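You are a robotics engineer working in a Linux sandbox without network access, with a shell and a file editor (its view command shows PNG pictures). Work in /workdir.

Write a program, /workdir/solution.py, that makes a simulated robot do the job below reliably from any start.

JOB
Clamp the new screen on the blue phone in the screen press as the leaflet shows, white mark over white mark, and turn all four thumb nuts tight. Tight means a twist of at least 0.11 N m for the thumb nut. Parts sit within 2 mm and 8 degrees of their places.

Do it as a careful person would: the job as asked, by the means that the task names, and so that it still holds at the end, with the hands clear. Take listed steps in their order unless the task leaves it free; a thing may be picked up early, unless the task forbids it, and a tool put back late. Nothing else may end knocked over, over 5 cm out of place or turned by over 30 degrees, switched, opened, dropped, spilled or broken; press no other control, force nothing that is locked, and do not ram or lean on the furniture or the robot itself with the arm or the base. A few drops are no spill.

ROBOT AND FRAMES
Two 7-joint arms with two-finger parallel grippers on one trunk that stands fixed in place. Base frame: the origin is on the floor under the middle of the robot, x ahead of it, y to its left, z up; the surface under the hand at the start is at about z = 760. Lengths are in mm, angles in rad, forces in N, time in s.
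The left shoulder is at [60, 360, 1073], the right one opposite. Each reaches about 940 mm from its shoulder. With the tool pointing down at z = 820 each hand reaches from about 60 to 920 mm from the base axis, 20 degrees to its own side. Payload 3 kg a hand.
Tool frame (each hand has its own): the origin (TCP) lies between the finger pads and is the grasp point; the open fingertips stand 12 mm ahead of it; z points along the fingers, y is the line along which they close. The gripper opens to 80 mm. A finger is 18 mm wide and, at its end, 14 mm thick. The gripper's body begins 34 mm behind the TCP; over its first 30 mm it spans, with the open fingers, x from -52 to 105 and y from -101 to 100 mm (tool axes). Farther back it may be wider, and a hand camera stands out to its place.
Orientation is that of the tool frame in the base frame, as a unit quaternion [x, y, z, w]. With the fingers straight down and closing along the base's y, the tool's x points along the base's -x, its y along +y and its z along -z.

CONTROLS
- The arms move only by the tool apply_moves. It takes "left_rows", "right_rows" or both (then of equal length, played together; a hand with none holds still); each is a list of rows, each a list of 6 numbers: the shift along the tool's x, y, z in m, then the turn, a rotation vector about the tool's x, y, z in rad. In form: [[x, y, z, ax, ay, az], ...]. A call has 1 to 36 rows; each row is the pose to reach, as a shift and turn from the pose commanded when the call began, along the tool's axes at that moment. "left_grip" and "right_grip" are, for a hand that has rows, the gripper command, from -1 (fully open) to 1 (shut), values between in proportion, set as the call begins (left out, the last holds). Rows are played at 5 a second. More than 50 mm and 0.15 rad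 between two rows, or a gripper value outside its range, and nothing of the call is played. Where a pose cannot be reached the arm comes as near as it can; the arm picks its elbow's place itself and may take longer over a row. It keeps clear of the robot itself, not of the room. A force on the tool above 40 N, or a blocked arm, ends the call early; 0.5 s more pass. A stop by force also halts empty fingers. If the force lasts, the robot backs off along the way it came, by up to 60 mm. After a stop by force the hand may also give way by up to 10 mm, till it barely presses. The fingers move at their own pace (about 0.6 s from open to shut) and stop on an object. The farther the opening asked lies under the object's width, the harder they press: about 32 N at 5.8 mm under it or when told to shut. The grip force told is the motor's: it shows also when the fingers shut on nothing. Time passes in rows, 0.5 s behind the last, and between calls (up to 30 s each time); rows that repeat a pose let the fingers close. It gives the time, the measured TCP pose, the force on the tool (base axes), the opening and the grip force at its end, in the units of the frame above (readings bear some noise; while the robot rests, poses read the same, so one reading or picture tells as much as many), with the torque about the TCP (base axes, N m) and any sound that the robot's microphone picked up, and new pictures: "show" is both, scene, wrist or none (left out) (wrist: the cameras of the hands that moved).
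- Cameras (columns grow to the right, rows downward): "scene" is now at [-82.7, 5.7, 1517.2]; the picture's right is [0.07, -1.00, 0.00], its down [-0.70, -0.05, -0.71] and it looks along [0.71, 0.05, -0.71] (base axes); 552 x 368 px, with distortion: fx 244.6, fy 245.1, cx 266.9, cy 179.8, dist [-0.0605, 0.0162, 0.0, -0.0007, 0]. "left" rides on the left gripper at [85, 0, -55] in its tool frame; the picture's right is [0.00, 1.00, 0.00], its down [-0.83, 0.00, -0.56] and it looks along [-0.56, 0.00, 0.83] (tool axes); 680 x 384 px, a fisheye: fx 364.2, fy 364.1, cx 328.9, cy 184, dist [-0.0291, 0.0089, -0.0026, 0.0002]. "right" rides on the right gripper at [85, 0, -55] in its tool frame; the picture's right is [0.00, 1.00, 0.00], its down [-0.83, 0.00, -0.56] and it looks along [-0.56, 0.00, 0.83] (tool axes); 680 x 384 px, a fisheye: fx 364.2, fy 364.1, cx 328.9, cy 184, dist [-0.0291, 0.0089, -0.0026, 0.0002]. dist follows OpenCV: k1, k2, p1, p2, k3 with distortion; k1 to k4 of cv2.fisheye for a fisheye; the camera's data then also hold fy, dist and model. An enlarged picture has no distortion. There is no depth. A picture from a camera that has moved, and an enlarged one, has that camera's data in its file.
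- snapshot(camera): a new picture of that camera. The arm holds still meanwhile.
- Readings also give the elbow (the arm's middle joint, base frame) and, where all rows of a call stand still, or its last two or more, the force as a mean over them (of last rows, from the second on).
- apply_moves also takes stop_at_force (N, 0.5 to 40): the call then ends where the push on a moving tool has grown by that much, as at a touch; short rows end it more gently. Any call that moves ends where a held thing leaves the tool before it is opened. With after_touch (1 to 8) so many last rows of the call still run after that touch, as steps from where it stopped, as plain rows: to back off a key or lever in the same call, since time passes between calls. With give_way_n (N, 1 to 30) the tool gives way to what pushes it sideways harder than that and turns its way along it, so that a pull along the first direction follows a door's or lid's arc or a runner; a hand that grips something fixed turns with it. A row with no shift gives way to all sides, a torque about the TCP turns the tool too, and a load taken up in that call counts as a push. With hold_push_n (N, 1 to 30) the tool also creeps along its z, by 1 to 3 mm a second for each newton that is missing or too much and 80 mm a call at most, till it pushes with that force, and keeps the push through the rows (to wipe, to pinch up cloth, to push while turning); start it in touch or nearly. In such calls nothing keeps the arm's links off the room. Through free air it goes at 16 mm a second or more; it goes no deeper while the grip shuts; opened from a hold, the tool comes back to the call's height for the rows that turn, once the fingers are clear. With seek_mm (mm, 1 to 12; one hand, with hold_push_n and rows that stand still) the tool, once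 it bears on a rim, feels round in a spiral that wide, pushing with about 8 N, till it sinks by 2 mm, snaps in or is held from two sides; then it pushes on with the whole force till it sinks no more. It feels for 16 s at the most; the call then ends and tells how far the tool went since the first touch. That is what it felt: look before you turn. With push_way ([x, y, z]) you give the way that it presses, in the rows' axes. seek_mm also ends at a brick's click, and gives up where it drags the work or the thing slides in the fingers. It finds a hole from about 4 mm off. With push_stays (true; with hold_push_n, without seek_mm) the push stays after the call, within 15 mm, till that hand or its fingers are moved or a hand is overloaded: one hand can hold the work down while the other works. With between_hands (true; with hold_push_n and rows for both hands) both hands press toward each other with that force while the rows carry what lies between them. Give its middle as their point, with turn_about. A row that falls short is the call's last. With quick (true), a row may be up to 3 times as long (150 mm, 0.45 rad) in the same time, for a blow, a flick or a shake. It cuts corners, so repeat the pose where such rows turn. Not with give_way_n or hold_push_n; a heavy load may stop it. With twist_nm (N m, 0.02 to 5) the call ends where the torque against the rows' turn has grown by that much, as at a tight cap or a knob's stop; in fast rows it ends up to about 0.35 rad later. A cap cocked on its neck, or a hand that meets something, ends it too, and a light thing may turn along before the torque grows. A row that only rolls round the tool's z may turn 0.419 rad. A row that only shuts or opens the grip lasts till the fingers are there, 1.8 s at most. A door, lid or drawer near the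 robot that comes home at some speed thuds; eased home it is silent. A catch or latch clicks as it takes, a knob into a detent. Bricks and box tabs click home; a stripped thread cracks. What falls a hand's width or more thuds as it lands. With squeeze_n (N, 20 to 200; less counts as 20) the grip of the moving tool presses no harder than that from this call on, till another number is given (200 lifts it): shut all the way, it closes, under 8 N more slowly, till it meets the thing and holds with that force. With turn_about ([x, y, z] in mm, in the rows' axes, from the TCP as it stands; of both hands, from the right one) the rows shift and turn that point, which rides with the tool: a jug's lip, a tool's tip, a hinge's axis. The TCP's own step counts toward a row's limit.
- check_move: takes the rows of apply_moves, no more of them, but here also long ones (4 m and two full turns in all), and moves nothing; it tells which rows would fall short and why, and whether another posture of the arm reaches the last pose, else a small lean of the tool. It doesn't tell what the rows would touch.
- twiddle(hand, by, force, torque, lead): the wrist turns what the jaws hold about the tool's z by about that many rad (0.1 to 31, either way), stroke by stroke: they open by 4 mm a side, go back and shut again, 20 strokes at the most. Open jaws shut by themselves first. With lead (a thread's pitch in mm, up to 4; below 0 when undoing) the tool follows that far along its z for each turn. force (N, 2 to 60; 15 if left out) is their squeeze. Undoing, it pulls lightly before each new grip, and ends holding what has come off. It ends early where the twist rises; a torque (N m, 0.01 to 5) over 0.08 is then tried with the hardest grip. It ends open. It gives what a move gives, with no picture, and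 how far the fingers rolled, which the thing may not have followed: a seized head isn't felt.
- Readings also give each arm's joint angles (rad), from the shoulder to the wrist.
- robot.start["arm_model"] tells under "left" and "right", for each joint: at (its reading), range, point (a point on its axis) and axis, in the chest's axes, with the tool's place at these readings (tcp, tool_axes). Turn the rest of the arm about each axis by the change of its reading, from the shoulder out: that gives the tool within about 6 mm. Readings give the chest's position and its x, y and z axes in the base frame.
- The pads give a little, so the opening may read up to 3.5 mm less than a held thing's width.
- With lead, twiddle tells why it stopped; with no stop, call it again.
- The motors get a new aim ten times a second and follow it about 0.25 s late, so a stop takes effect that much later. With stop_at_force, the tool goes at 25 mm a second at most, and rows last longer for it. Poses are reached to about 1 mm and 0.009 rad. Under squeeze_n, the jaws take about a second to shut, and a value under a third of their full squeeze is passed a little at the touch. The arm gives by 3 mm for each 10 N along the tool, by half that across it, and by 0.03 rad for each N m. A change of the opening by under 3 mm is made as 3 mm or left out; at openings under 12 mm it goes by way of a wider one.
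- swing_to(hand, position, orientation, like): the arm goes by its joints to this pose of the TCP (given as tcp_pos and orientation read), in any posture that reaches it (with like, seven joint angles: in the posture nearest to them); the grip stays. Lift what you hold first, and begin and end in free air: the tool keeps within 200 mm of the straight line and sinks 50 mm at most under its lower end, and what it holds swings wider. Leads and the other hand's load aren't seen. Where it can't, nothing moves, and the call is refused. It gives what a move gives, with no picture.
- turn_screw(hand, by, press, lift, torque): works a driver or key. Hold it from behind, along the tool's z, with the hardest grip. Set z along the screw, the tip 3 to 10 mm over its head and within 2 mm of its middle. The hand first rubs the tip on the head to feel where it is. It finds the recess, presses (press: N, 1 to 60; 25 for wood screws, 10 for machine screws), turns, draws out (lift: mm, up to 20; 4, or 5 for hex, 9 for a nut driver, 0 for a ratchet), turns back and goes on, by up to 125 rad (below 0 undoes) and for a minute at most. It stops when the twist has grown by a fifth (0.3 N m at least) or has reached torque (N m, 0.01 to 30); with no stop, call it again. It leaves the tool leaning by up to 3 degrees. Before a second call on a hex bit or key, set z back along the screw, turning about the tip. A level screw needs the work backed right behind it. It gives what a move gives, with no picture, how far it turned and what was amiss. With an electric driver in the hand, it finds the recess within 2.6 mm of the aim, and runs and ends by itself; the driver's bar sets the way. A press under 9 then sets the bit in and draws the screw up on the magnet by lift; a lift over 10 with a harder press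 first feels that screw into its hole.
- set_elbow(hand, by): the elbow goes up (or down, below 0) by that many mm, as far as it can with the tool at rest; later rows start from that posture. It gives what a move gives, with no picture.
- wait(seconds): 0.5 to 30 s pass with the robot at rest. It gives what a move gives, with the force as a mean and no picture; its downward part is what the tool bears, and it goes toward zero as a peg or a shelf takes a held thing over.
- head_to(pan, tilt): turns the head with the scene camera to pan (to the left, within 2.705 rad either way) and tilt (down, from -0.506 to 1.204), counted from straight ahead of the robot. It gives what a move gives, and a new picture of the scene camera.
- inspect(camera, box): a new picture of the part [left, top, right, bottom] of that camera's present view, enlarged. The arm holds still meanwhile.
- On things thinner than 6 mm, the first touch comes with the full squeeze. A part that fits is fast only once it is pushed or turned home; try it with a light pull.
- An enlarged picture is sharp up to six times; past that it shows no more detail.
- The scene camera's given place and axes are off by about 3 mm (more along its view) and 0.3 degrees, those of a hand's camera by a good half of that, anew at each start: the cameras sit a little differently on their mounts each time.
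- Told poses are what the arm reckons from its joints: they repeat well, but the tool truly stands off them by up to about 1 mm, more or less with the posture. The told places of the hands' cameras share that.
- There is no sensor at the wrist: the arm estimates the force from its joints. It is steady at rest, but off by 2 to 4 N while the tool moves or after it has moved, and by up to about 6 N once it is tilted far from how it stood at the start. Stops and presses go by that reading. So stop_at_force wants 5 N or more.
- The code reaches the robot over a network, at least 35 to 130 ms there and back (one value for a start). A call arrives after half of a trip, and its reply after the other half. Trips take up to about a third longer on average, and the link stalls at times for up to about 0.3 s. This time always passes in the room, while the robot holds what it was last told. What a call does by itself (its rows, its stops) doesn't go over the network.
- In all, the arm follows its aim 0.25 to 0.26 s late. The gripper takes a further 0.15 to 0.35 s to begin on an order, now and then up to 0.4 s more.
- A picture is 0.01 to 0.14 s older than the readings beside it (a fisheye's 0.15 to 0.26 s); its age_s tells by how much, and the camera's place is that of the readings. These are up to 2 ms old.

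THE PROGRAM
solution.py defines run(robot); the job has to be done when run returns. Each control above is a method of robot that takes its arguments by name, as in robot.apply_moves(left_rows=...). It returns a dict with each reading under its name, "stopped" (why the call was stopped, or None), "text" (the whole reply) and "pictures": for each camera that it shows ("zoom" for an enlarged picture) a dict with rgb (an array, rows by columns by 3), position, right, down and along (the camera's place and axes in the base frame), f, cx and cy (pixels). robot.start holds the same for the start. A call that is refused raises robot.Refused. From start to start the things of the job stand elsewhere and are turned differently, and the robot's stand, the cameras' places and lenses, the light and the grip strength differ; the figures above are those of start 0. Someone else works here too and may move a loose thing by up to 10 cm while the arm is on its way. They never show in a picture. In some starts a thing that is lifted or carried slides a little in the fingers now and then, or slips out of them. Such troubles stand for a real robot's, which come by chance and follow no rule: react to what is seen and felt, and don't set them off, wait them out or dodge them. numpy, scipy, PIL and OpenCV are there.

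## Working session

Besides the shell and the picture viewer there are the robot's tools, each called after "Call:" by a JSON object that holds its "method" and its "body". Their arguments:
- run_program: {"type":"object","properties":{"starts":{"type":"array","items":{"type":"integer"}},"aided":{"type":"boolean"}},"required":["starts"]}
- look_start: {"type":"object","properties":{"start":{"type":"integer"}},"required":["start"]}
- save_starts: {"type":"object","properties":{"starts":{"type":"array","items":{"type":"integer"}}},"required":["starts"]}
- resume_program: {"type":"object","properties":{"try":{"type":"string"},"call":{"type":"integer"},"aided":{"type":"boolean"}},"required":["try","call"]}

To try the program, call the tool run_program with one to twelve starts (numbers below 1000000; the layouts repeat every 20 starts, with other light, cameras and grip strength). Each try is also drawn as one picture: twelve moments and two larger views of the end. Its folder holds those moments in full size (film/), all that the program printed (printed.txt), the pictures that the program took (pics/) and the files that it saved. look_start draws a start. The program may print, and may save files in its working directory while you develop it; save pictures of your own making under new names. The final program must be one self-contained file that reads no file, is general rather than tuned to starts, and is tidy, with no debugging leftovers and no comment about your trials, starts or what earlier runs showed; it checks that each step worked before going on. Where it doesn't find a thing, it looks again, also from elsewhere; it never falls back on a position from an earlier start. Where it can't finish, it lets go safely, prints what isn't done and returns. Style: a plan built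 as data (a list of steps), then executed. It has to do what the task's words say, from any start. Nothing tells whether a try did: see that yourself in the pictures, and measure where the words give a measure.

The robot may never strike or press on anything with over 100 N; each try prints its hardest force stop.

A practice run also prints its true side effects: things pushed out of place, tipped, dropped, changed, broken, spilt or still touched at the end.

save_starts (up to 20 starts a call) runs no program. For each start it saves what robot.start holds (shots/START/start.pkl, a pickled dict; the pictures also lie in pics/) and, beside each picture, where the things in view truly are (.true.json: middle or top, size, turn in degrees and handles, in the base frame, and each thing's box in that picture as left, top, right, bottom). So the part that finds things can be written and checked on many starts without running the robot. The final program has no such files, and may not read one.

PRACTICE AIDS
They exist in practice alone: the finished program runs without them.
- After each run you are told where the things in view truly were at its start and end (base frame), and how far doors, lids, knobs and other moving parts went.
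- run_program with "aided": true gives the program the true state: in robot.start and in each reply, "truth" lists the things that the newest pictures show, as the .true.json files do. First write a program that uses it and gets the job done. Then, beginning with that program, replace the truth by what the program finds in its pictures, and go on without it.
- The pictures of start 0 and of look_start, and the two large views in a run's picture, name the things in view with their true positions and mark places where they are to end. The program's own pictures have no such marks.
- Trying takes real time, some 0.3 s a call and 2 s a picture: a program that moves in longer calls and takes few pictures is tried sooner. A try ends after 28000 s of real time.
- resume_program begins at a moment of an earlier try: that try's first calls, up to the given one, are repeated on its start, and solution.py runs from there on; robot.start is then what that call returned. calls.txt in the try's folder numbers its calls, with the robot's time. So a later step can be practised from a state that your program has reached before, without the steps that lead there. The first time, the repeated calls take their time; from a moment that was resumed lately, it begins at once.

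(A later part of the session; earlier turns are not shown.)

```bash
cd /workdir && cat src/a_geometry.py src/b_vision.py
```

```text
"""Clamp a new screen on the phone in the screen press.

The head camera surveys the table. Each hand calibrates its own camera on the press. Every part is
then measured from close by, grasped, measured again in the hand, set down under a force guard and
checked. Last, the four thumb nuts are run down and tightened crosswise.

Lengths are in mm, angles in rad. A pose is a 4 x 4 matrix in the base frame. A part's origin is the
middle of its underside, with x along its length (toward the white mark, if it has one).
"""
from collections import Counter, namedtuple
from copy import copy
from functools import lru_cache
from itertools import product, takewhile

import cv2
import numpy as np
from numpy.linalg import inv, norm
from scipy.optimize import linear_sum_assignment
from scipy.spatial.transform import Rotation


class Setback(Exception):
    """A step did not work out and may be tried again."""


# ---------------------------------------------------------------------------------------- frames

X, Y, Z = np.eye(3)


def pose(shift=(0, 0, 0), turn=(0, 0, 0)):
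    """The pose with this shift and this rotation vector."""
    matrix = np.eye(4)
    matrix[:3, :3] = cv2.Rodrigues(np.array(turn, float))[0]
    matrix[:3, 3] = shift
    return matrix


def frame(origin, axes):
    """The pose with this origin and these axes as its columns."""
    matrix = pose(origin)
    matrix[:3, :3] = axes
    return matrix


def carry(matrix, points):
    return np.asarray(points, float) @ matrix[:3, :3].T + matrix[:3, 3]


def turn_of(matrix):
    return Rotation.from_matrix(matrix[:3, :3]).as_rotvec()


def heading(matrix):
    return np.arctan2(matrix[1, 0], matrix[0, 0])


def slope(matrix):
    return np.arccos(np.clip(matrix[2, 2], -1, 1))


def level(matrix, z):
    """The upright pose with the same heading at height z."""
    return pose((*matrix[:2, 3], z), heading(matrix) * Z)


def wrap(angle, period=2 * np.pi):
    return (angle + period / 2) % period - period / 2


class Box:
    """A block between two corners in its own frame; it hides things or is in the way."""

    def __init__(self, place, low, high):
        low, high = np.array(low, float), np.array(high, float)
        self.place = place @ pose((low + high) / 2)
        self.half = (high - low) / 2
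        self.inward = inv(self.place)
        self.low, self.high = self.corners().min(0), self.corners().max(0)

    def corners(self):
        return carry(self.place, self.half * list(product((-1, 1), repeat=3)))

    def distance(self, points):
        over = np.abs(carry(self.inward, points)) - self.half
        return norm(np.maximum(over, 0), axis=-1) + np.minimum(over.max(-1), 0)

    def hides(self, eye, points):
        start = carry(self.inward, eye)
        ray = carry(self.inward, points) - start + 1e-9
        low, high = (-self.half - start) / ray, (self.half - start) / ray
        enter, leave = np.minimum(low, high).max(-1), np.maximum(low, high).min(-1)
        return (enter < leave) & (enter < 1) & (leave > 0)

    def skin(self, spacing):
        """Points all over the surface."""
        lines = [np.linspace(-h, h, int(np.ceil(2 * h / spacing)) + 1) for h in self.half]
        grid = np.stack(np.meshgrid(*lines), -1).reshape(-1, 3)
        return carry(self.place, grid[np.isclose(np.abs(grid), self.half).any(1)])


class Drum(Box):
    """The upright cylinder within such a block."""

    def distance(self, points):
        inside = carry(self.inward, points)
        over = np.stack([norm(inside[..., :2], axis=-1), np.abs(inside[..., 2])], -1) - self.half[1:]
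        return norm(np.maximum(over, 0), axis=-1) + np.minimum(over.max(-1), 0)


# ---------------------------------------------------------------------------------------- shapes


def rectangle(x0, x1, half_width):
    return np.array([(x0, -half_width), (x1, -half_width), (x1, half_width), (x0, half_width)], float)


def polygon(radius, corners, centre=(0, 0)):
    angles = np.arange(corners) * 2 * np.pi / corners
    return centre + radius * np.c_[np.cos(angles), np.sin(angles)]


def rounded(length, width, radius):
    arc = polygon(radius, 16)
    signs = np.array([(1, 1), (-1, 1), (-1, -1), (1, -1)])
    inner = signs * (length / 2 - radius, width / 2 - radius)
    return np.vstack([inner[k] + arc[np.arange(4 * k, 4 * k + 5) % 16] for k in range(4)])


def line(start, end, spacing):
    """Edge samples along a line, as rows of point and direction."""
    start, along = np.array(start, float), np.subtract(end, start)
    count = max(1, round(norm(along) / spacing))
    points = start + np.outer((np.arange(count) + 0.5) / count, along)
    return np.c_[points, np.tile(along / norm(along), (count, 1))]


def loop(outline, z, spacing):
    ends = np.c_[outline, np.full(len(outline), z)]
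    return np.vstack([line(a, b, spacing) for a, b in zip(ends, np.roll(ends, -1, 0))])


class Prism:
    """A convex outline drawn up to a height, with prints or holes on its top and maybe a collar below."""

    solid = Box

    def __init__(self, outline, height, spacing, prints=(), sunk=0, collar=0, bevel=0.02):
        self.height, self.sunk, self.collar, self.bevel = height, sunk, collar, bevel
        self.size = np.append(2 * outline.max(0), height)
        self.rim = loop(outline, height, spacing)
        self.foot = loop(outline, collar, 2 * spacing)
        self.top = np.vstack([self.rim] + [loop(p, height - sunk, spacing) for p in prints])

    def box(self, place, grow=0):
        half = self.size / 2 + grow
        return self.solid(place, (-half[0], -half[1], 0), (half[0], half[1], self.height + grow))

    def edges(self, eye):
        """The edge samples that show from the eye, which is given in the shape's frame."""
        sight = eye - self.foot[:, :3]
        facing = (np.cross(self.foot[:, 3:], Z) * sight).sum(1) > 0.12 * norm(sight, axis=1)
        return np.vstack([self.top, self.foot[facing]])


class Press(Prism):
    """The base plate with its four threaded studs and eight guide pins."""

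    STUDS = np.array([(-43, 40), (43, -40), (43, 40), (-43, -40)], float)
    PINS = np.array([(i * x, j * y) for x, y in ((33, 58), (14, 73.5)) for i in (-1, 1) for j in (-1, 1)])
    DECK, PIN_TOP, STUD_TOP = 16, 43, 70

    def __init__(self):
        super().__init__(rectangle(-55.6, 55.6, 87.6), self.DECK, 3)
        tips = [loop(polygon(2, 10, s), self.STUD_TOP, 9) for s in self.STUDS]
        tips += [loop(polygon(1.1, 6, p), self.PIN_TOP, 9) for p in self.PINS]
        self.top = np.vstack([self.rim] + tips)

    def edges(self, eye):
        posts = [(s, self.STUD_TOP - 18, self.STUD_TOP - 4) for s in self.STUDS]
        posts += [(p, self.DECK + 2, self.PIN_TOP - 6) for p in self.PINS]
        flanks = []
        for centre, low, high in posts:
            toward = (eye[:2] - centre) / norm(eye[:2] - centre)
            lean = min(3.03 / norm(eye[:2] - centre), 1)
            for side in (-1, 1):
                at = centre + 3.03 * (lean * toward + side * np.sqrt(1 - lean ** 2) * toward[::-1] * (1, -1))
                flanks.append(line((*at, low), (*at, high), 2))
        return np.vstack([self.top] + flanks)


class Leaflet:
    """The sheet that leans back behind the press; its origin is the middle of its lower edge."""

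    HALF_WIDTH, LENGTH, LEAN = 210, 300, np.radians(30)
    size, bevel = np.array([150, 420, 260]), 0.02

    def edges(self, eye):
        w, up = self.HALF_WIDTH, 130 * np.array([np.sin(self.LEAN), 0, np.cos(self.LEAN)])
        return np.vstack([line(-w * Y, w * Y, 5), line(w * Y, w * Y + up, 3), line(-w * Y, up - w * Y, 3)])

    def box(self, place):
        w = self.HALF_WIDTH
        return Box(place @ pose(turn=self.LEAN * Y), (0, -w, -5), (150, w, self.LENGTH + 5))


class Part(Prism):
    """A kind of part, of which there are so many. Its symmetry is 1, 2, or 0 if it is round."""

    def __init__(self, name, count, symmetry, *prism, **details):
        super().__init__(*prism, **details)
        self.name, self.count, self.symmetry = name, count, symmetry
        self.solid = Box if symmetry else Drum


PRESS, LEAFLET, BOARD = Press(), Leaflet(), Prism(rounded(270, 660, 8), 6, 8)
BED_PAD = Part("red bed pad", 1, 2, rounded(139.6, 58.6, 9), 5, 3)
PHONE = Part("blue phone", 1, 1, rounded(139.8, 58.8, 9), 9, 3, sunk=2, prints=[
    rectangle(-64.3, 56.1, 23.6), rectangle(24, 52.1, 20), rectangle(15, 19.9, 20),
    rectangle(-60.1, -44.1, 8), rectangle(57.9, 66, 10.1)])
SCREEN = Part("new screen", 1, 1, rounded(135.9, 54.9, 7), 3.5, 2.5, prints=[
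    rectangle(57.9, 65, 10.1), rectangle(60.7, 62.1, 6)])
CUSHION = Part("green cushion pad", 1, 2, rounded(139.6, 58.6, 9), 5, 3)
PLATE = Part("press plate", 1, 2, rounded(139.4, 58.4, 9), 8, 3)
BAR = Part("clamp bar", 2, 2, rectangle(-53.8, 53.8, 8.8), 10, 3, bevel=0.3, prints=[
    polygon(3.85, 24, (x, 0)) for x in (-43, 43)])
WASHER = Part("washer", 4, 0, polygon(9.03, 40), 6, 1.5, prints=[polygon(3.5, 20)])
NUT = Part("thumb nut", 4, 0, polygon(13.05, 12), 14, 1.5, collar=4, prints=[polygon(3.3, 16)])


# ---------------------------------------------------------------------------------------- vision

Fit = namedtuple("Fit", "place support")


class View:
    """A picture without distortion, the pose of its camera, and the boxes known to hide things."""

    def __init__(self, rgb, camera, focal, centre, blockers=()):
        self.rgb, self.camera, self.focal, self.centre = rgb, camera, focal, np.array(centre, float)
        self.blockers = list(blockers)
        self.size = np.array(rgb.shape[1::-1])
        self.tone = cv2.GaussianBlur(16 * np.sqrt(rgb.astype(np.float32) + 8), (0, 0), 0.9)
        self.faint = max(1.2, 2.5 * np.median(norm(np.diff(self.tone, axis=1), axis=2)))

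    def behind(self, *boxes):
        """The same view with more boxes known to hide things."""
        view = copy(self)
        view.blockers = self.blockers + list(boxes)
        return view

    def pixels(self, points):
        """Where points in the camera's frame show."""
        return self.focal * points[..., :2] / np.maximum(points[..., 2:], 1) + self.centre

    def colours(self, place, points):
        at = self.pixels(carry(inv(self.camera) @ place, points)).astype(np.float32)
        return cv2.remap(self.rgb, at[None], None, cv2.INTER_LINEAR)[0].astype(float)

    def outline(self, shape, place, in_camera=None):
        """The shape's edge samples in sight: their points, pixels and normals in the picture."""
        in_camera = inv(self.camera) @ place if in_camera is None else in_camera
        edges = shape.edges(inv(in_camera)[:3, 3])
        at = self.pixels(carry(in_camera, edges[:, :3]))
        along = self.pixels(carry(in_camera, edges[:, :3] + 0.1 * edges[:, 3:])) - at
        seen = ((at > 4) & (at < self.size - 5)).all(1)
        for box in self.blockers:
            seen &= ~box.hides(self.camera[:3, 3], carry(place, edges[:, :3]))
        normal = along[:, ::-1] * (1, -1) / (norm(along, axis=1, keepdims=True) + 1e-9)
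        return edges[seen, :3], at[seen], normal[seen]

    def probe(self, at, normal, width):
        """The offset and the strength of the likeliest edge across each sample."""
        reach = int(2.5 * width + 3)
        steps = np.arange(-reach, reach + 1)
        across = at[:, None] + steps[None, :, None] * normal[:, None]
        along = normal[:, None, ::-1] * (1, -1)
        profile = np.mean([cv2.remap(self.tone, (across + k * along).astype(np.float32), None, cv2.INTER_LINEAR,
                                     borderMode=cv2.BORDER_REPLICATE) for k in (-1.5, 0, 1.5)], 0)
        rise = norm(profile[:, 2:] - profile[:, :-2], axis=2) / 2
        before, peak, after = rise[:, :-2], rise[:, 1:-1], rise[:, 2:]
        offset = steps[2:-2] + np.clip(0.5 * (before - after) / np.minimum(before - 2 * peak + after, -1e-6), -0.5, 0.5)
        strength = peak ** 2 / (peak ** 2 + self.faint ** 2) * ((peak >= before) & (peak > after))
        best = (strength * peak ** 0.3 * np.exp(-0.5 * (offset / width) ** 2)).argmax(1)
        rows = np.arange(len(at))
        return offset[rows, best], strength[rows, best]

    def grain(self, shrink):
        """Edge strength and direction at a coarser scale, as numbers with twice the edge's angle."""
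        tone = cv2.resize(self.tone, None, fx=1 / shrink, fy=1 / shrink, interpolation=cv2.INTER_AREA)
        dx, dy = (cv2.Sobel(tone, cv2.CV_32F, *d) / 8 for d in ((1, 0), (0, 1)))
        field = ((dx + 1j * dy) ** 2).sum(2)
        field = field / (np.abs(field) + 2 * self.faint ** 2)
        return field.astype(np.complex64)

    def scale(self, place):
        """Pixels per mm at a place."""
        return self.focal / carry(inv(self.camera), place[:3, 3])[2]


def align(views, shape, model, doubt, rough):
    """Pull a shape's edges onto those in the pictures.

    model(x) gives the shape's place and each camera's pose; doubt holds the prior spread of each x;
    rough is how far off, in mm, the edges may lie at first. Returns x and the share of edges found.
    """
    x, doubt = np.zeros(len(doubt)), np.array(doubt, float)

    def in_cameras(values):
        place, cameras = model(values)
        return [inv(camera) @ place for camera in cameras]

    for share in (1, 1, 0.7, 0.5, 0.35, 0.25, 0.15, 0.1, 0.1):
        place, now = model(x)[0], in_cameras(x)
        nudged = [in_cameras(x + 1e-4 * unit) for unit in np.eye(len(x))]
        rows, misses, weights, widths, near = [], [], [], [], []
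        for k, view in enumerate(views):
            points, at, normal = view.outline(shape, place, now[k])
            if len(points) < 12:
                return x, 0.0
            width = max(1.4, share * rough * view.scale(place))
            offset, strength = view.probe(at, normal, width)
            rows.append(np.stack([((view.pixels(carry(m[k], points)) - at) * normal).sum(1) / 1e-4 for m in nudged], 1))
            misses.append(offset)
            weights.append(strength)
            widths.append(np.full(len(at), width))
            near.append(np.abs(offset) < max(1.2, 0.25 * view.scale(place)))
        rows, misses, weights, widths, near = map(np.concatenate, (rows, misses, weights, widths, near))
        step = np.zeros(len(x))
        for _ in range(3):
            weight = weights / (1 + ((misses - rows @ step) / (0.7 * widths)) ** 2) ** 2 / widths ** 2
            step = np.linalg.solve(rows.T @ (rows * weight[:, None]) + np.diag(doubt ** -2),
                                   rows.T @ (weight * misses) - x / doubt ** 2)
        x = x + step
    return x, float(np.mean(near & (weights > 0.5)))


def refine(views, shape, place, doubt, rough):
    """Fit a shape near a place. Doubt is along and about its own axes; a bevel blurs its width."""

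    def model(x):
        widened = np.diag([1, 1 + 2 * x[6] / shape.size[1], 1, 1])
        return place @ pose(x[:3], x[3:6]) @ widened, [view.camera for view in views]

    x, support = align(views, shape, model, [*doubt, shape.bevel], rough)
    return Fit(place @ pose(x[:3], x[3:6]), support)


def locate(view, shape, guesses, spans, pitch, doubt):
    """Try each guess at all shifts within the spans (vectors), then refine the likeliest few."""
    shrink = max(1.0, 0.8 * pitch * view.scale(guesses[0]))
    grain = view.grain(shrink)
    counts = [int(np.ceil(norm(span) / pitch)) for span in spans]
    shifts = np.array(list(product(*(np.linspace(-1, 1, 2 * n + 1) for n in counts)))) @ np.array(spans, float)
    inward, found = inv(view.camera), []
    for guess in guesses:
        points, _, normal = view.outline(shape, guess)
        if len(points) < 12:
            continue
        at = view.pixels(carry(inward @ guess, points) + (shifts @ inward[:3, :3].T)[:, None])
        cell = np.clip(((at + 0.5) / shrink).astype(int), 0, np.array(grain.shape[::-1]) - 1)
        score = (grain[cell[..., 1], cell[..., 0]] * (normal @ (1, -1j)) ** 2).real.mean(1)
        found.append((score.max(), pose(shifts[score.argmax()]) @ guess))
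    found.sort(key=lambda f: -f[0])
    fits = [refine([view], shape, place, doubt, pitch) for _, place in found[:6]]
    return max(fits, key=lambda fit: fit.support, default=Fit(guesses[0], 0.0))


def from_above(views, low, high, z):
    """Join pictures taken from one spot into one that looks straight down, 1 mm to a pixel at height z."""
    eye = views[0].camera[:3, 3]
    xs, ys = np.arange(high[0], low[0], -1.0), np.arange(high[1], low[1], -1.0)
    ground = np.stack(np.broadcast_arrays(xs[:, None], ys[None], z), -1)
    total, weights = np.zeros(ground.shape), np.full(ground.shape[:2], 1e-6)
    for view in views:
        at = view.pixels(carry(inv(view.camera), ground)).astype(np.float32)
        weight = np.clip(np.minimum(at - 1, view.size - 2 - at).min(-1) / 40, 0, 1) ** 2
        total += weight[..., None] * cv2.remap(view.rgb, at, None, cv2.INTER_CUBIC)
        weights += weight
    camera = frame(eye, np.c_[-Y, -X, -Z])
    return View((total / weights[..., None]).astype(np.uint8), camera, eye[2] - z, (ys[0] - eye[1], xs[0] - eye[0]))


def spot(top_view, edges, guesses, count, shrink):
    """The places in a view from above where edges match best. Each guess gives a height and a posture."""
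    grain = top_view.grain(shrink)
    planes = np.ascontiguousarray(grain.real), np.ascontiguousarray(-grain.imag)
    middle = edges[:, 2].mean() * Z
    best, winner = np.full(grain.shape, -1.0), np.zeros(grain.shape, int)
    for k, guess in enumerate(guesses):
        centre, at, ahead = (top_view.pixels(carry(inv(top_view.camera) @ guess, points))
                             for points in (middle, edges[:, :3], edges[:, :3] + edges[:, 3:]))
        cells = np.round((at - centre) / shrink).astype(int)
        half = np.abs(cells).max()
        kernel = np.zeros((2 * half + 1,) * 2, np.complex64)
        np.add.at(kernel, tuple(half + cells.T[::-1]), np.exp(2j * np.angle((ahead - at) @ (1j, 1))) / len(edges))
        score = sum(cv2.filter2D(plane, -1, weights.copy(), borderType=cv2.BORDER_CONSTANT)
                    for plane, weights in zip(planes, (kernel.real, kernel.imag)))
        winner[score > best] = k
        best = np.maximum(best, score)
    peaks = np.argwhere(best >= cv2.dilate(best, np.ones((7, 7))))
    places = []
    for row, column in sorted(peaks, key=lambda peak: -best[tuple(peak)])[:count]:
        guess = guesses[winner[row, column]]
        top = carry(guess, middle)
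        offset = ((np.array([column, row]) + 0.5) * shrink - 0.5 - top_view.centre) / top_view.scale(pose(top))
        shift = top_view.camera[:2, 3] - offset[::-1] - top[:2]
        places.append(Fit(pose((*shift, 0)) @ guess, best[row, column]))
    return places
```

```bash
cd /workdir && cat src/c_survey.py src/d_hand.py src/e_planner.py
```

```text
# ---------------------------------------------------------------------------------------- survey

TABLE_Z = 760
BOARD_Z = TABLE_Z + BOARD.height
LYING_FLAT = (3, 3, 3, 0.001, 0.001, 0.05)
LYING_ANYHOW = (3, 3, 4, 0.2, 0.2, 0.15)
TUMBLED = (6, 6, 10, 0.3, 0.3, 0.2)
HALF_TURN = np.radians(np.arange(-90, 90, 3))
SLAB = Prism(rounded(138, 57, 8), 10, 3)
FLAT_PARTS = {BED_PAD: 0.2, PHONE: 0.3, SCREEN: 0.15, CUSHION: 0.2, PLATE: 0}  # with the share of edges that hardly show


class Thing:
    """A part that lies somewhere, how often each hand has failed with it, and the turns that it was given."""

    def __init__(self, part, place):
        self.part, self.place, self.failures, self.turns = part, place, Counter(), 0.0

    def box(self, grow=0):
        return self.part.box(self.place, grow)


def turned(z, headings):
    return [pose(z * Z, angle * Z) for angle in headings]


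def find_board(top):
    guess = spot(top, BOARD.rim, turned(TABLE_Z, np.radians(np.arange(-30, 31))), 1, 3)[0].place
    return refine([top], BOARD, guess, (5, 5, 10, 0.006, 0.006, 0.02), 5)


def find_press(top, board):
    guesses = [s.place for s in spot(top, PRESS.rim, turned(BOARD_Z, HALF_TURN), 12, 2) if on_bench(board, s.place)]
    fits = [locate(top, PRESS, [guess], [3 * X, 3 * Y], 1, LYING_FLAT) for guess in guesses[:5]]
    return max(fits, key=lambda fit: fit.support, default=Fit(board, 0.0))


def find_leaflet(top, board):
    guess = board @ pose((BOARD.size[0] / 2 + 10, 0, 5))
    return locate(top, LEAFLET, [guess], [30 * X, 150 * Y], 1.5, (3, 3, 0.1, 0.001, 0.001, 0.02))


def on_bench(board, place):
    """Whether a place lies on the board or close to it."""
    x, y, _ = carry(inv(board), place[:3, 3])
    return -200 < x < 260 and abs(y) < 455


def grid(xs, ys, z):
    return [(x, y, z) for x in xs for y in ys]


def tell_apart(top, faces, parts, grey):
    """Share out the flat parts among the top faces that were seen, each the right way round."""

    def likeness(face, part):
        red, green, blue = np.median(top.colours(face, grid(np.linspace(-55, 55, 9), (-15, 0, 15), 0)), 0) / grey
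        coloured = BED_PAD if red > 1.6 * green else CUSHION if green > max(1.25 * red, 1.4 * blue) else None
        guess = pose(-part.height * Z) @ face
        turns = [half + nudge for half in (0, np.pi) for nudge in (-0.03, 0, 0.03)]
        fit = locate(top, part, [guess @ pose(turn=turn * Z) for turn in turns], [4 * X, 4 * Y], 1, LYING_FLAT)
        colour_fits = coloured is (part if part in (BED_PAD, CUSHION) else None)
        return Fit(fit.place, colour_fits * (fit.support + FLAT_PARTS[part]))

    fits = [[likeness(face, part) for part in parts] for face in faces]
    merits = np.reshape([fit.support for row in fits for fit in row], (len(faces), len(parts)))
    return [Thing(parts[k], fits[n][k].place) for n, k in zip(*linear_sum_assignment(-merits)) if merits[n, k] > 0.6]


def find_things(top, scene):
    """The loose parts that lie about flat on the bench in a view from above."""
    grey = np.median(top.colours(scene.board, grid(np.linspace(-120, 120, 13), np.linspace(-310, 310, 31), 6)), 0)
    taken = [LEAFLET.box(scene.leaflet), PRESS.box(scene.press)]

    def spots(shape, edges, headings, shrink, least, suits=lambda place: True):
        for place, support in spot(top, edges, turned(BOARD_Z, headings), 40, shrink):
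            free = not any(box.hides(top.camera[:3, 3], carry(place, shape.height * Z)) for box in taken)
            if support > least and free and on_bench(scene.board, place) and suits(place):
                taken.append(shape.box(place, 3))
                yield place

    def blueness(place, points):
        red, _, blue = np.median(top.colours(place, points), 0) / grey
        return blue / red

    faces = [place @ pose(SLAB.height * Z) for place in spots(SLAB, SLAB.rim, HALF_TURN, 2, 0.8)]
    things = tell_apart(top, faces, [part for part in FLAT_PARTS if all(laid.part is not part for laid in scene.laid)], grey)
    along = grid(np.linspace(-30, 30, 9), (-4, 0, 4), BAR.height)
    things += [Thing(BAR, place) for place in
               spots(BAR, BAR.top, HALF_TURN, 1.5, 0.66, lambda place: blueness(place, along) > 1.7)]
    knob = np.vstack([loop(polygon(12.8, 40), NUT.height - 1, 9), loop(polygon(3.3, 16), NUT.height - 1, 9)])
    for part, edges, radius, least in ((NUT, knob, 8, 0.72), (WASHER, WASHER.top, 6.2, 0.66)):
        ring = loop(polygon(radius, 12), part.height, 9)[:, :3]
        things += [Thing(part, place) for place in
                   spots(part, edges, [0], 1, least, lambda place: blueness(place, ring) < 1.4)]
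    return things


def find_fallen(views, part, region):
    """Fits of a part in any posture within a box, in two views from different places; the best first."""
    if part.symmetry:
        tips = list(product((0, -0.35, 0.35), (0, -0.25, 0.25, -0.5, 0.5)))
        headings = np.arange(0, 2 * np.pi / part.symmetry, 0.06)
    else:
        tips, headings = [(0, 0), *polygon(0.3, 8), *polygon(0.6, 8)], [0]
    guesses = [pose((*region.place[:2, 3], BOARD_Z + rise), angle * Z) @ pose(turn=(*tip, 0))
               for rise in (3, 23, 43, 63) for angle in headings for tip in tips]
    top = from_above(views[:1], region.low, region.high, BOARD_Z + 25)
    fits = []
    for place, _ in spot(top, part.top, guesses, 14, 2 if part.symmetry else 1):
        place = refine(views[:1], part, place, TUMBLED, 5).place
        sight = place[:3, 3] - views[0].camera[:3, 3]
        place = locate(views[1], part, [place], [sight * 45 / norm(sight)], 1.5, TUMBLED).place
        fits.append(refine(views, part, place, TUMBLED, 3))
    return sorted(fits, key=lambda fit: -fit.support)


def postures(part, place, heights):
    """Ways in which a part may lie near a place: turned a little, tipped, or higher or lower."""
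    length, width, height = part.size
    if part.symmetry:
        tips = [(0, 0), (6 / width, 0), (-6 / width, 0), (0, 7 / length), (0, -7 / length)]
        turns = [pose(turn=angle * Z) @ pose(turn=(*tip, 0)) for tip in tips for angle in (-0.08, -0.04, 0, 0.04, 0.08)]
    else:
        turns = [pose()] + [pose(turn=(*tip, 0)) for angle in (0.15, 0.55) for tip in polygon(angle, 8)]
    return [pose(rise * Z) @ place @ pose(height * Z) @ turn @ pose(-height * Z) for turn in turns for rise in heights]


class Scene:
    """What is known of the bench. The places of laid parts are kept in the frame of the press."""

    def __init__(self, board, leaflet, press):
        self.board, self.leaflet, self.press = board, leaflet, press
        self.loose, self.laid, self.risers = [], [], []

    def shift(self, change):
        self.board, self.leaflet, self.press = (change @ place for place in (self.board, self.leaflet, self.press))
        for thing in self.loose:
            thing.place = change @ thing.place

    def spare(self, part):
        return [thing for thing in self.loose if thing.part is part]

    def lacks(self, part):
        """Whether some part of this kind is neither laid nor known to lie about."""
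        return sum(thing.part is part for thing in self.loose + self.laid) < part.count

    def is_new(self, views, part, fit):
        """Whether a fit shows a part that is lacking, rather than a known thing that looks like it."""

        def close(place):
            return norm((place - fit.place)[:2, 3]) < 12

        if fit.support < 0.6 or not self.lacks(part) or any(close(thing.place) for thing in self.loose):
            return False
        similar = [thing for thing in self.laid if abs(thing.part.size[0] - part.size[0]) < 15]
        under = [thing for thing in similar if close(self.press @ thing.place)][-1:]
        return all(thing.part is not part and
                   refine(views, thing.part, self.press @ thing.place, LYING_FLAT, 1).support < fit.support - 0.05
                   for thing in under)

    def floors(self):
        return [Box(self.board, (-600, -900, -50), (600, 900, 0)), BOARD.box(self.board)] + self.risers

    def stack(self):
        return [thing.part.box(self.press @ thing.place) for thing in self.laid]

    def walls(self):
        """The leaflet, and the two ends of the room that the job may take up."""
        ends = [Box(self.board @ pose(y * Y), (-600, -100, 0), (600, 100, 150)) for y in (-620, 620)]
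        return [LEAFLET.box(self.leaflet)] + ends

    def posts(self):
        posts = [(stud, PRESS.STUD_TOP) for stud in PRESS.STUDS] + [(pin, PRESS.PIN_TOP) for pin in PRESS.PINS]
        return [Box(self.press @ pose((*at, 0)), (-3, -3, 0), (3, 3, top)) for at, top in posts]

    def supports(self):
        """What the fingertips may come very near to."""
        return self.floors() + [PRESS.box(self.press)] + self.stack()

    def obstacles(self, besides=None):
        """What the hand should keep well away from."""
        return self.walls() + self.posts() + [thing.box(1) for thing in self.loose if thing is not besides]

    def in_press(self, thing):
        return (np.abs(carry(inv(self.press), thing.place[:3, 3])[:2]) < PRESS.size[:2] / 2).all()

    def renew(self, things):
        """Take over a new list of loose things, but keep what is known of those that have not moved."""
        known, self.loose = self.loose, [thing for thing in self.loose if self.in_press(thing)]
        for thing in things:
            same = [old for old in known if old.part is thing.part and norm((old.place - thing.place)[:2, 3]) < 9]
            self.loose.append(same[0] if same and same[0] not in self.loose else thing)


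# ---------------------------------------------------------------------------------------- hands

DOWN = np.diag([-1.0, 1.0, -1.0, 1.0])
TIP = 12
SQUEEZE = 20
GUARD = 6


def tool_at(stance):
    """A stance is x, y, z, the unwrapped yaw, and the lean about the base's x and y."""
    return pose(stance[:3], (*stance[4:], 0)) @ pose(turn=stance[3] * Z) @ DOWN


def stance_of(tool, near_yaw):
    axis = np.cross(-Z, tool[:3, 2])
    lean = axis / np.sinc(np.arcsin(min(norm(axis), 1)) / np.pi)
    yaw = heading(pose(turn=-lean) @ tool @ DOWN)
    return np.array([*tool[:3, 3], near_yaw + wrap(yaw - near_yaw), *lean[:2]])


def between(stances, step, turn):
    """The stances after the first, with as many put between them as the step and the turn ask for."""
    path = []
    for start, end in zip(stances, stances[1:]):
        change = end - start
        count = max(1, int(np.ceil(max(norm(change[:3]) / step, (abs(change[3]) + norm(change[4:])) / turn))))
        path += [start + change * (k + 1) / count for k in range(count)]
    return path


def finger_boxes(tool, opening):
    sections = ((9, 15, -6, TIP), (10, 21, -16, -6), (10, 27, -45, -16))
    return [Box(tool @ pose(turn=turn * Z), (-x, opening / 2, low), (x, opening / 2 + thick, high))
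            for turn in (0, np.pi) for x, thick, low, high in sections]


@lru_cache(maxsize=None)
def hand_skin(opening):
    """Points all over the fingers, the gripper's body, its camera and the wrist, in the tool's frame."""
    body = (((-22, -90, -40), (22, 90, -33)), ((-22, -98, -45), (22, 98, -40)), ((-22, -102, -105), (22, 102, -45)),
            ((-52, -15, -82), (-22, 15, -45)), ((22, -14, -85), (108, 14, -47)))
    return np.vstack([box.skin(4) for box in finger_boxes(pose(), opening)] +
                     [Box(pose(), low, high).skin(12) for low, high in body] +
                     [Box(pose(), (-50, -50, -260), (50, 50, -105)).skin(35)])


def room(tool, opening, boxes):
    """How far the hand keeps from the nearest of the boxes."""
    points = carry(tool, hand_skin(round(opening)))
    low, high = points.min(0) - 12, points.max(0) + 12
    near = [box for box in boxes if (box.low < high).all() and (box.high > low).all()]
    inside = [points[((points > box.low - 12) & (points < box.high + 12)).all(1)] for box in near]
    return min([12.0] + [box.distance(some).min() for box, some in zip(near, inside) if len(some)])


def camera_of(picture):
    return frame(picture["position"], np.c_[picture["right"], picture["down"], picture["along"]])


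def zoom_box(lens, points):
    """The box of a camera's picture that holds these points, which are given in the camera's frame."""
    off_axis = np.maximum(norm(points[:, :2], axis=1), 1e-9)
    if lens.get("model") == "fisheye":
        radius, terms = np.minimum(np.arctan2(off_axis, points[:, 2]), 1.3), lens["dist"]
    else:
        radius, terms = off_axis / points[:, 2], lens["dist"][:2]
    radius = radius * np.polyval([*terms[::-1], 1], radius ** 2)
    at = lens["f"] * points[:, :2] * (radius / off_axis)[:, None] + (lens["cx"], lens["cy"])
    size = np.array(lens["rgb"].shape[1::-1])
    low, high = np.clip(at.min(0), 0, size - 20), np.clip(at.max(0), 20, size)
    return [int(v) for v in (*low, *np.maximum(high, low + 20))]


class Hand:
    """One arm with its gripper and its camera."""

    def __init__(self, robot, side):
        self.robot, self.side, self.sign = robot, side, 1 if side == "left" else -1
        self.read(robot.start)
        self.aim = self.stance
        self.lens = robot.start["pictures"][side]
        self.mount = inv(self.tool) @ camera_of(self.lens)
        self.camera_error = np.zeros(6)
        self.calibrated = False
        self.steady = False

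    def read(self, reply):
        axes = Rotation.from_quat(reply[f"{self.side}_orientation"]).as_matrix()
        self.tool = frame(reply[f"{self.side}_tcp_pos"], axes)
        self.opening = reply[f"{self.side}_gripper_width"]
        self.force = np.array(reply[f"{self.side}_wrist_force"])
        self.stance = stance_of(self.tool, self.bearing(self.tool) + self.sign * reply[f"{self.side}_joint angles"][6])

    def take_over(self, reply):
        """Go on from wherever a call has left the tool."""
        self.read(reply)
        self.aim, self.steady = self.stance, False

    def has(self, part):
        return -4 < self.opening - part.size[1] < 2

    def from_shoulder(self, tool):
        return carry(tool, -210 * Z)[:2] - (60, 360 * self.sign)

    def bearing(self, tool):
        return np.arctan2(*self.from_shoulder(tool)[::-1])

    def easy_yaw(self, tool):
        """The yaw that puts the wrist in the middle of its range."""
        return self.bearing(tool) - self.sign * np.pi / 4

    def stance_for(self, tool):
        return stance_of(tool, self.easy_yaw(tool))

    def upright(self, place):
        """The easiest pose of the tool over a place."""
        tool = pose(place[:3, 3] + TIP * Z) @ DOWN
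        return frame(tool[:3, 3], (pose(turn=self.easy_yaw(tool) * Z) @ DOWN)[:3, :3])

    def strain(self, tool):
        """Zero for a pose that is easy to reach, growing toward the arm's limits."""
        reach, roll = norm(self.from_shoulder(tool)), abs(self.stance_for(tool)[3] - self.easy_yaw(tool))
        if not 270 < reach < 830 or roll > 2.8:
            return np.inf
        return max(0, reach - 740) / 15 + max(0, 360 - reach) / 15 + 10 * max(0, roll - 2.2)

    def rows(self, start, stances):
        steps = [inv(tool_at(start)) @ tool_at(stance) for stance in stances]
        return [[float(v) for v in (*step[:3, 3] / 1000, *turn_of(step))] for step in steps]

    def can_follow(self, stances):
        path = between([self.aim, *stances], 400, 1.2)
        reply = self.robot.check_move(**{f"{self.side}_rows": self.rows(self.aim, path)})
        return "fall short" not in reply["text"]

    def move(self, stances, step=40, opening=None, **options):
        """Go through the stances. Returns why the move was stopped, or None."""
        if opening is not None:
            options[f"{self.side}_grip"] = float(np.clip(1 - opening / 40, -1, 1))
        path = between([self.aim, *stances], step, 0.14)
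        while path:
            count = sum(1 for _ in takewhile(lambda stance: abs(stance[3] - self.aim[3]) < 2.9, path[:36]))
            reply = self.robot.apply_moves(**{f"{self.side}_rows": self.rows(self.aim, path[:count])}, **options)
            self.take_over(reply)
            goal, path = path[count - 1], path[count:]
            if reply["stopped"] or "out of reach" in reply["text"]:
                return reply["stopped"] or "the pose is out of reach"
            self.aim = goal
        return None

    def go(self, *stances, **options):
        stopped = self.move(stances, **options)
        if stopped:
            raise Setback(f"the {self.side} arm was stopped: {stopped}")

    def feel_to(self, stance, slow=8):
        """Go straight to a stance under the force guard, the last mm slowly. Returns how far it fell short."""
        length = norm(stance[:3] - self.aim[:3])
        early = between([self.aim, stance + (self.aim - stance) * slow / length], 5, 0.1) if length > slow else []
        late = between([(early or [self.aim])[-1], stance], 2, 0.1)
        stopped = self.move(early + late, stop_at_force=GUARD)
        return norm(self.stance[:3] - stance[:3]) if stopped else 0.0

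    def rest(self):
        """Let the arm come to rest, and bring the reckoned aim toward what it then reads."""
        if not self.steady:
            self.read(self.robot.wait(seconds=0.5))
            self.aim = self.aim + 0.2 * (self.stance - self.aim)
            self.steady = True

    def settle(self, stance):
        """Nudge the tool sideways till it reads as asked."""
        for _ in range(8):
            self.rest()
            miss = stance - self.stance
            if norm(miss[:2]) + 60 * abs(miss[3]) < 0.4:
                break
            self.go(self.aim + miss * (0.6, 0.6, 0, 0.6, 0, 0))

    def grip(self, opening, squeeze=SQUEEZE):
        """Open or shut the fingers and wait till they stand."""
        self.move([self.aim] * 2, opening=opening, squeeze_n=squeeze)
        for _ in range(4):
            before, self.steady = self.opening, False
            self.rest()
            if abs(self.opening - before) < 0.6:
                break

    def camera(self, tool, told_axes, error):
        """The true pose of the camera whose axes were told, given the error of its mount."""
        turn = tool[:3, :3] @ pose(turn=error[3:])[:3, :3] @ tool[:3, :3].T
        return frame(carry(tool, self.mount[:3, 3] + error[:3]), turn @ told_axes)

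    def look(self, box, blockers=()):
        """An enlarged picture of a box."""
        self.rest()
        corners = carry(inv(self.tool @ self.mount), box.corners())
        picture = self.robot.inspect(camera=self.side, box=zoom_box(self.lens, corners))["pictures"]["zoom"]
        camera = self.camera(self.tool, camera_of(picture)[:3, :3], self.camera_error)
        blockers = finger_boxes(self.tool, self.opening) + list(blockers)
        return View(picture["rgb"], camera, picture["f"], (picture["cx"], picture["cy"]), blockers)


# ---------------------------------------------------------------------------------------- grasps

Grasp = namedtuple("Grasp", "tool opening")
STAND_OFF = 50


def backed(tool, distance):
    return tool @ pose(-distance * Z)


def alike(part, seat):
    """The poses in which a part sits in its seat equally well."""
    count = part.symmetry or 12
    return [seat @ pose(turn=k * 2 * np.pi / count * Z) for k in range(count)]


def holds(part):
    """The ways to hold a part across its width, as a drawback and the tool's pose in the part's frame."""
    if part.symmetry:
        turns, pitches = (0, np.pi), (0, -0.3, 0.3)
        shifts, leans = (0, -7, 7, -14, 14, -21, 21), (0, -0.05, 0.05, -0.09, 0.09, -0.14, 0.14, -0.2, 0.2)
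    else:
        turns, pitches = np.arange(24) * np.pi / 12, (0, -0.2, 0.2, -0.4, 0.4)
        shifts, leans = (0, -3.5, 3.5), (0, -0.15, 0.15)
    for turn, pitch, shift, lean in product(turns, pitches, shifts, leans):
        for rise in (0, 1.5, 3, -1.5):
            tips = part.collar + 1.2 + rise
            if tips + abs(lean) * part.size[1] / 2 <= part.height - 2:
                drawback = abs(shift) * (0.12 if part.symmetry else 1) + 25 * abs(lean) + 10 * abs(pitch) + 0.7 * abs(rise)
                aim = pose(turn=turn * Z) @ pose((shift, 0, tips)) @ DOWN @ pose(turn=(lean, pitch, 0))
                yield drawback, backed(aim, TIP)


def crowding(scene, tool, opening, besides=None):
    """Zero where the hand has plenty of room, infinite where it would touch something."""
    if room(tool, opening, scene.supports()) < 0.3:
        return np.inf
    gap = room(tool, opening, scene.obstacles(besides))
    return np.inf if gap < 1 else max(0, 7 - gap) ** 2 / 4


def grasps(scene, hand, thing, seat):
    """The few best grasps with which the hand can take a thing and bring it to the seat."""
    part, options, found = thing.part, [], []
    for drawback, hold in holds(part):
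        tool = thing.place @ hold
        drawback += hand.strain(tool) + 0.4 * abs(hand.stance_for(tool)[3] - hand.aim[3])
        if seat is not None and drawback < np.inf:
            drawback += min(hand.strain(place @ hold) for place in alike(part, seat)[::1 if part.symmetry else 4])
        options += [(drawback + cramped, Grasp(tool, part.size[1] + spare)) for spare, cramped in ((10, 0), (5, 2))]
    for drawback, grasp in sorted(options, key=lambda option: option[0]):
        if drawback == np.inf or len(found) >= 3 and drawback > found[2][0]:
            break
        for distance in (0, 12, STAND_OFF):
            if drawback < np.inf:
                drawback += crowding(scene, backed(grasp.tool, distance), grasp.opening, thing) / (1 + distance / 6)
        if drawback < np.inf:
            found = sorted(found + [(drawback, grasp)], key=lambda option: option[0])
    return [grasp for _, grasp in found[:8]]


def free_spot(scene, hands, part):
    """A place on the board where these hands can leave a part and take it up again."""
    boxes = scene.obstacles() + scene.risers + [PRESS.box(scene.press)]
    reach = part.size[:2] / 2 + (0 if part.symmetry else 15, 15)
    footprint = Box(pose(), (*-reach, 0), (*reach, 1)).skin(8)

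    def merit(place):
        gap = min(box.distance(carry(place, footprint)).min() for box in boxes)
        return min(gap, 30) - sum(hand.strain(hand.upright(place)) for hand in hands)

    spots = product(np.arange(-100, 101, 20), np.arange(-260, 261, 20), (0, np.pi / 2))
    return max((scene.board @ pose((x, y, BOARD.height), turn * Z) for x, y, turn in spots), key=merit)


def roomier(scene, thing):
    """A place close by where a thing has more room around it."""
    boxes = [box for box in scene.obstacles(thing) + scene.supports() if box.high[2] > thing.place[2, 3] + 3]
    waist = carry(thing.place, thing.part.rim[:, :3] - thing.part.height / 2 * Z)

    def merit(shift):
        return min(25, *(box.distance(waist + shift).min() for box in boxes)) - 0.1 * norm(shift)

    return pose(max(((*step, 0) for far in (8, 16, 24, 32) for step in polygon(far, 16)), key=merit)) @ thing.place


def misfit(part, place, seat):
    """How far a part lies from its seat: sideways, and at the most in height."""
    off = inv(seat) @ place
    twist = abs(wrap(heading(off), 2 * np.pi / part.symmetry)) if part.symmetry else 0
    sideways = np.abs(off[:2, 3]).max() if twist < 0.09 else np.inf
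    return sideways, np.abs(carry(off, part.foot[:, :3])[:, 2] - part.collar).max()
```

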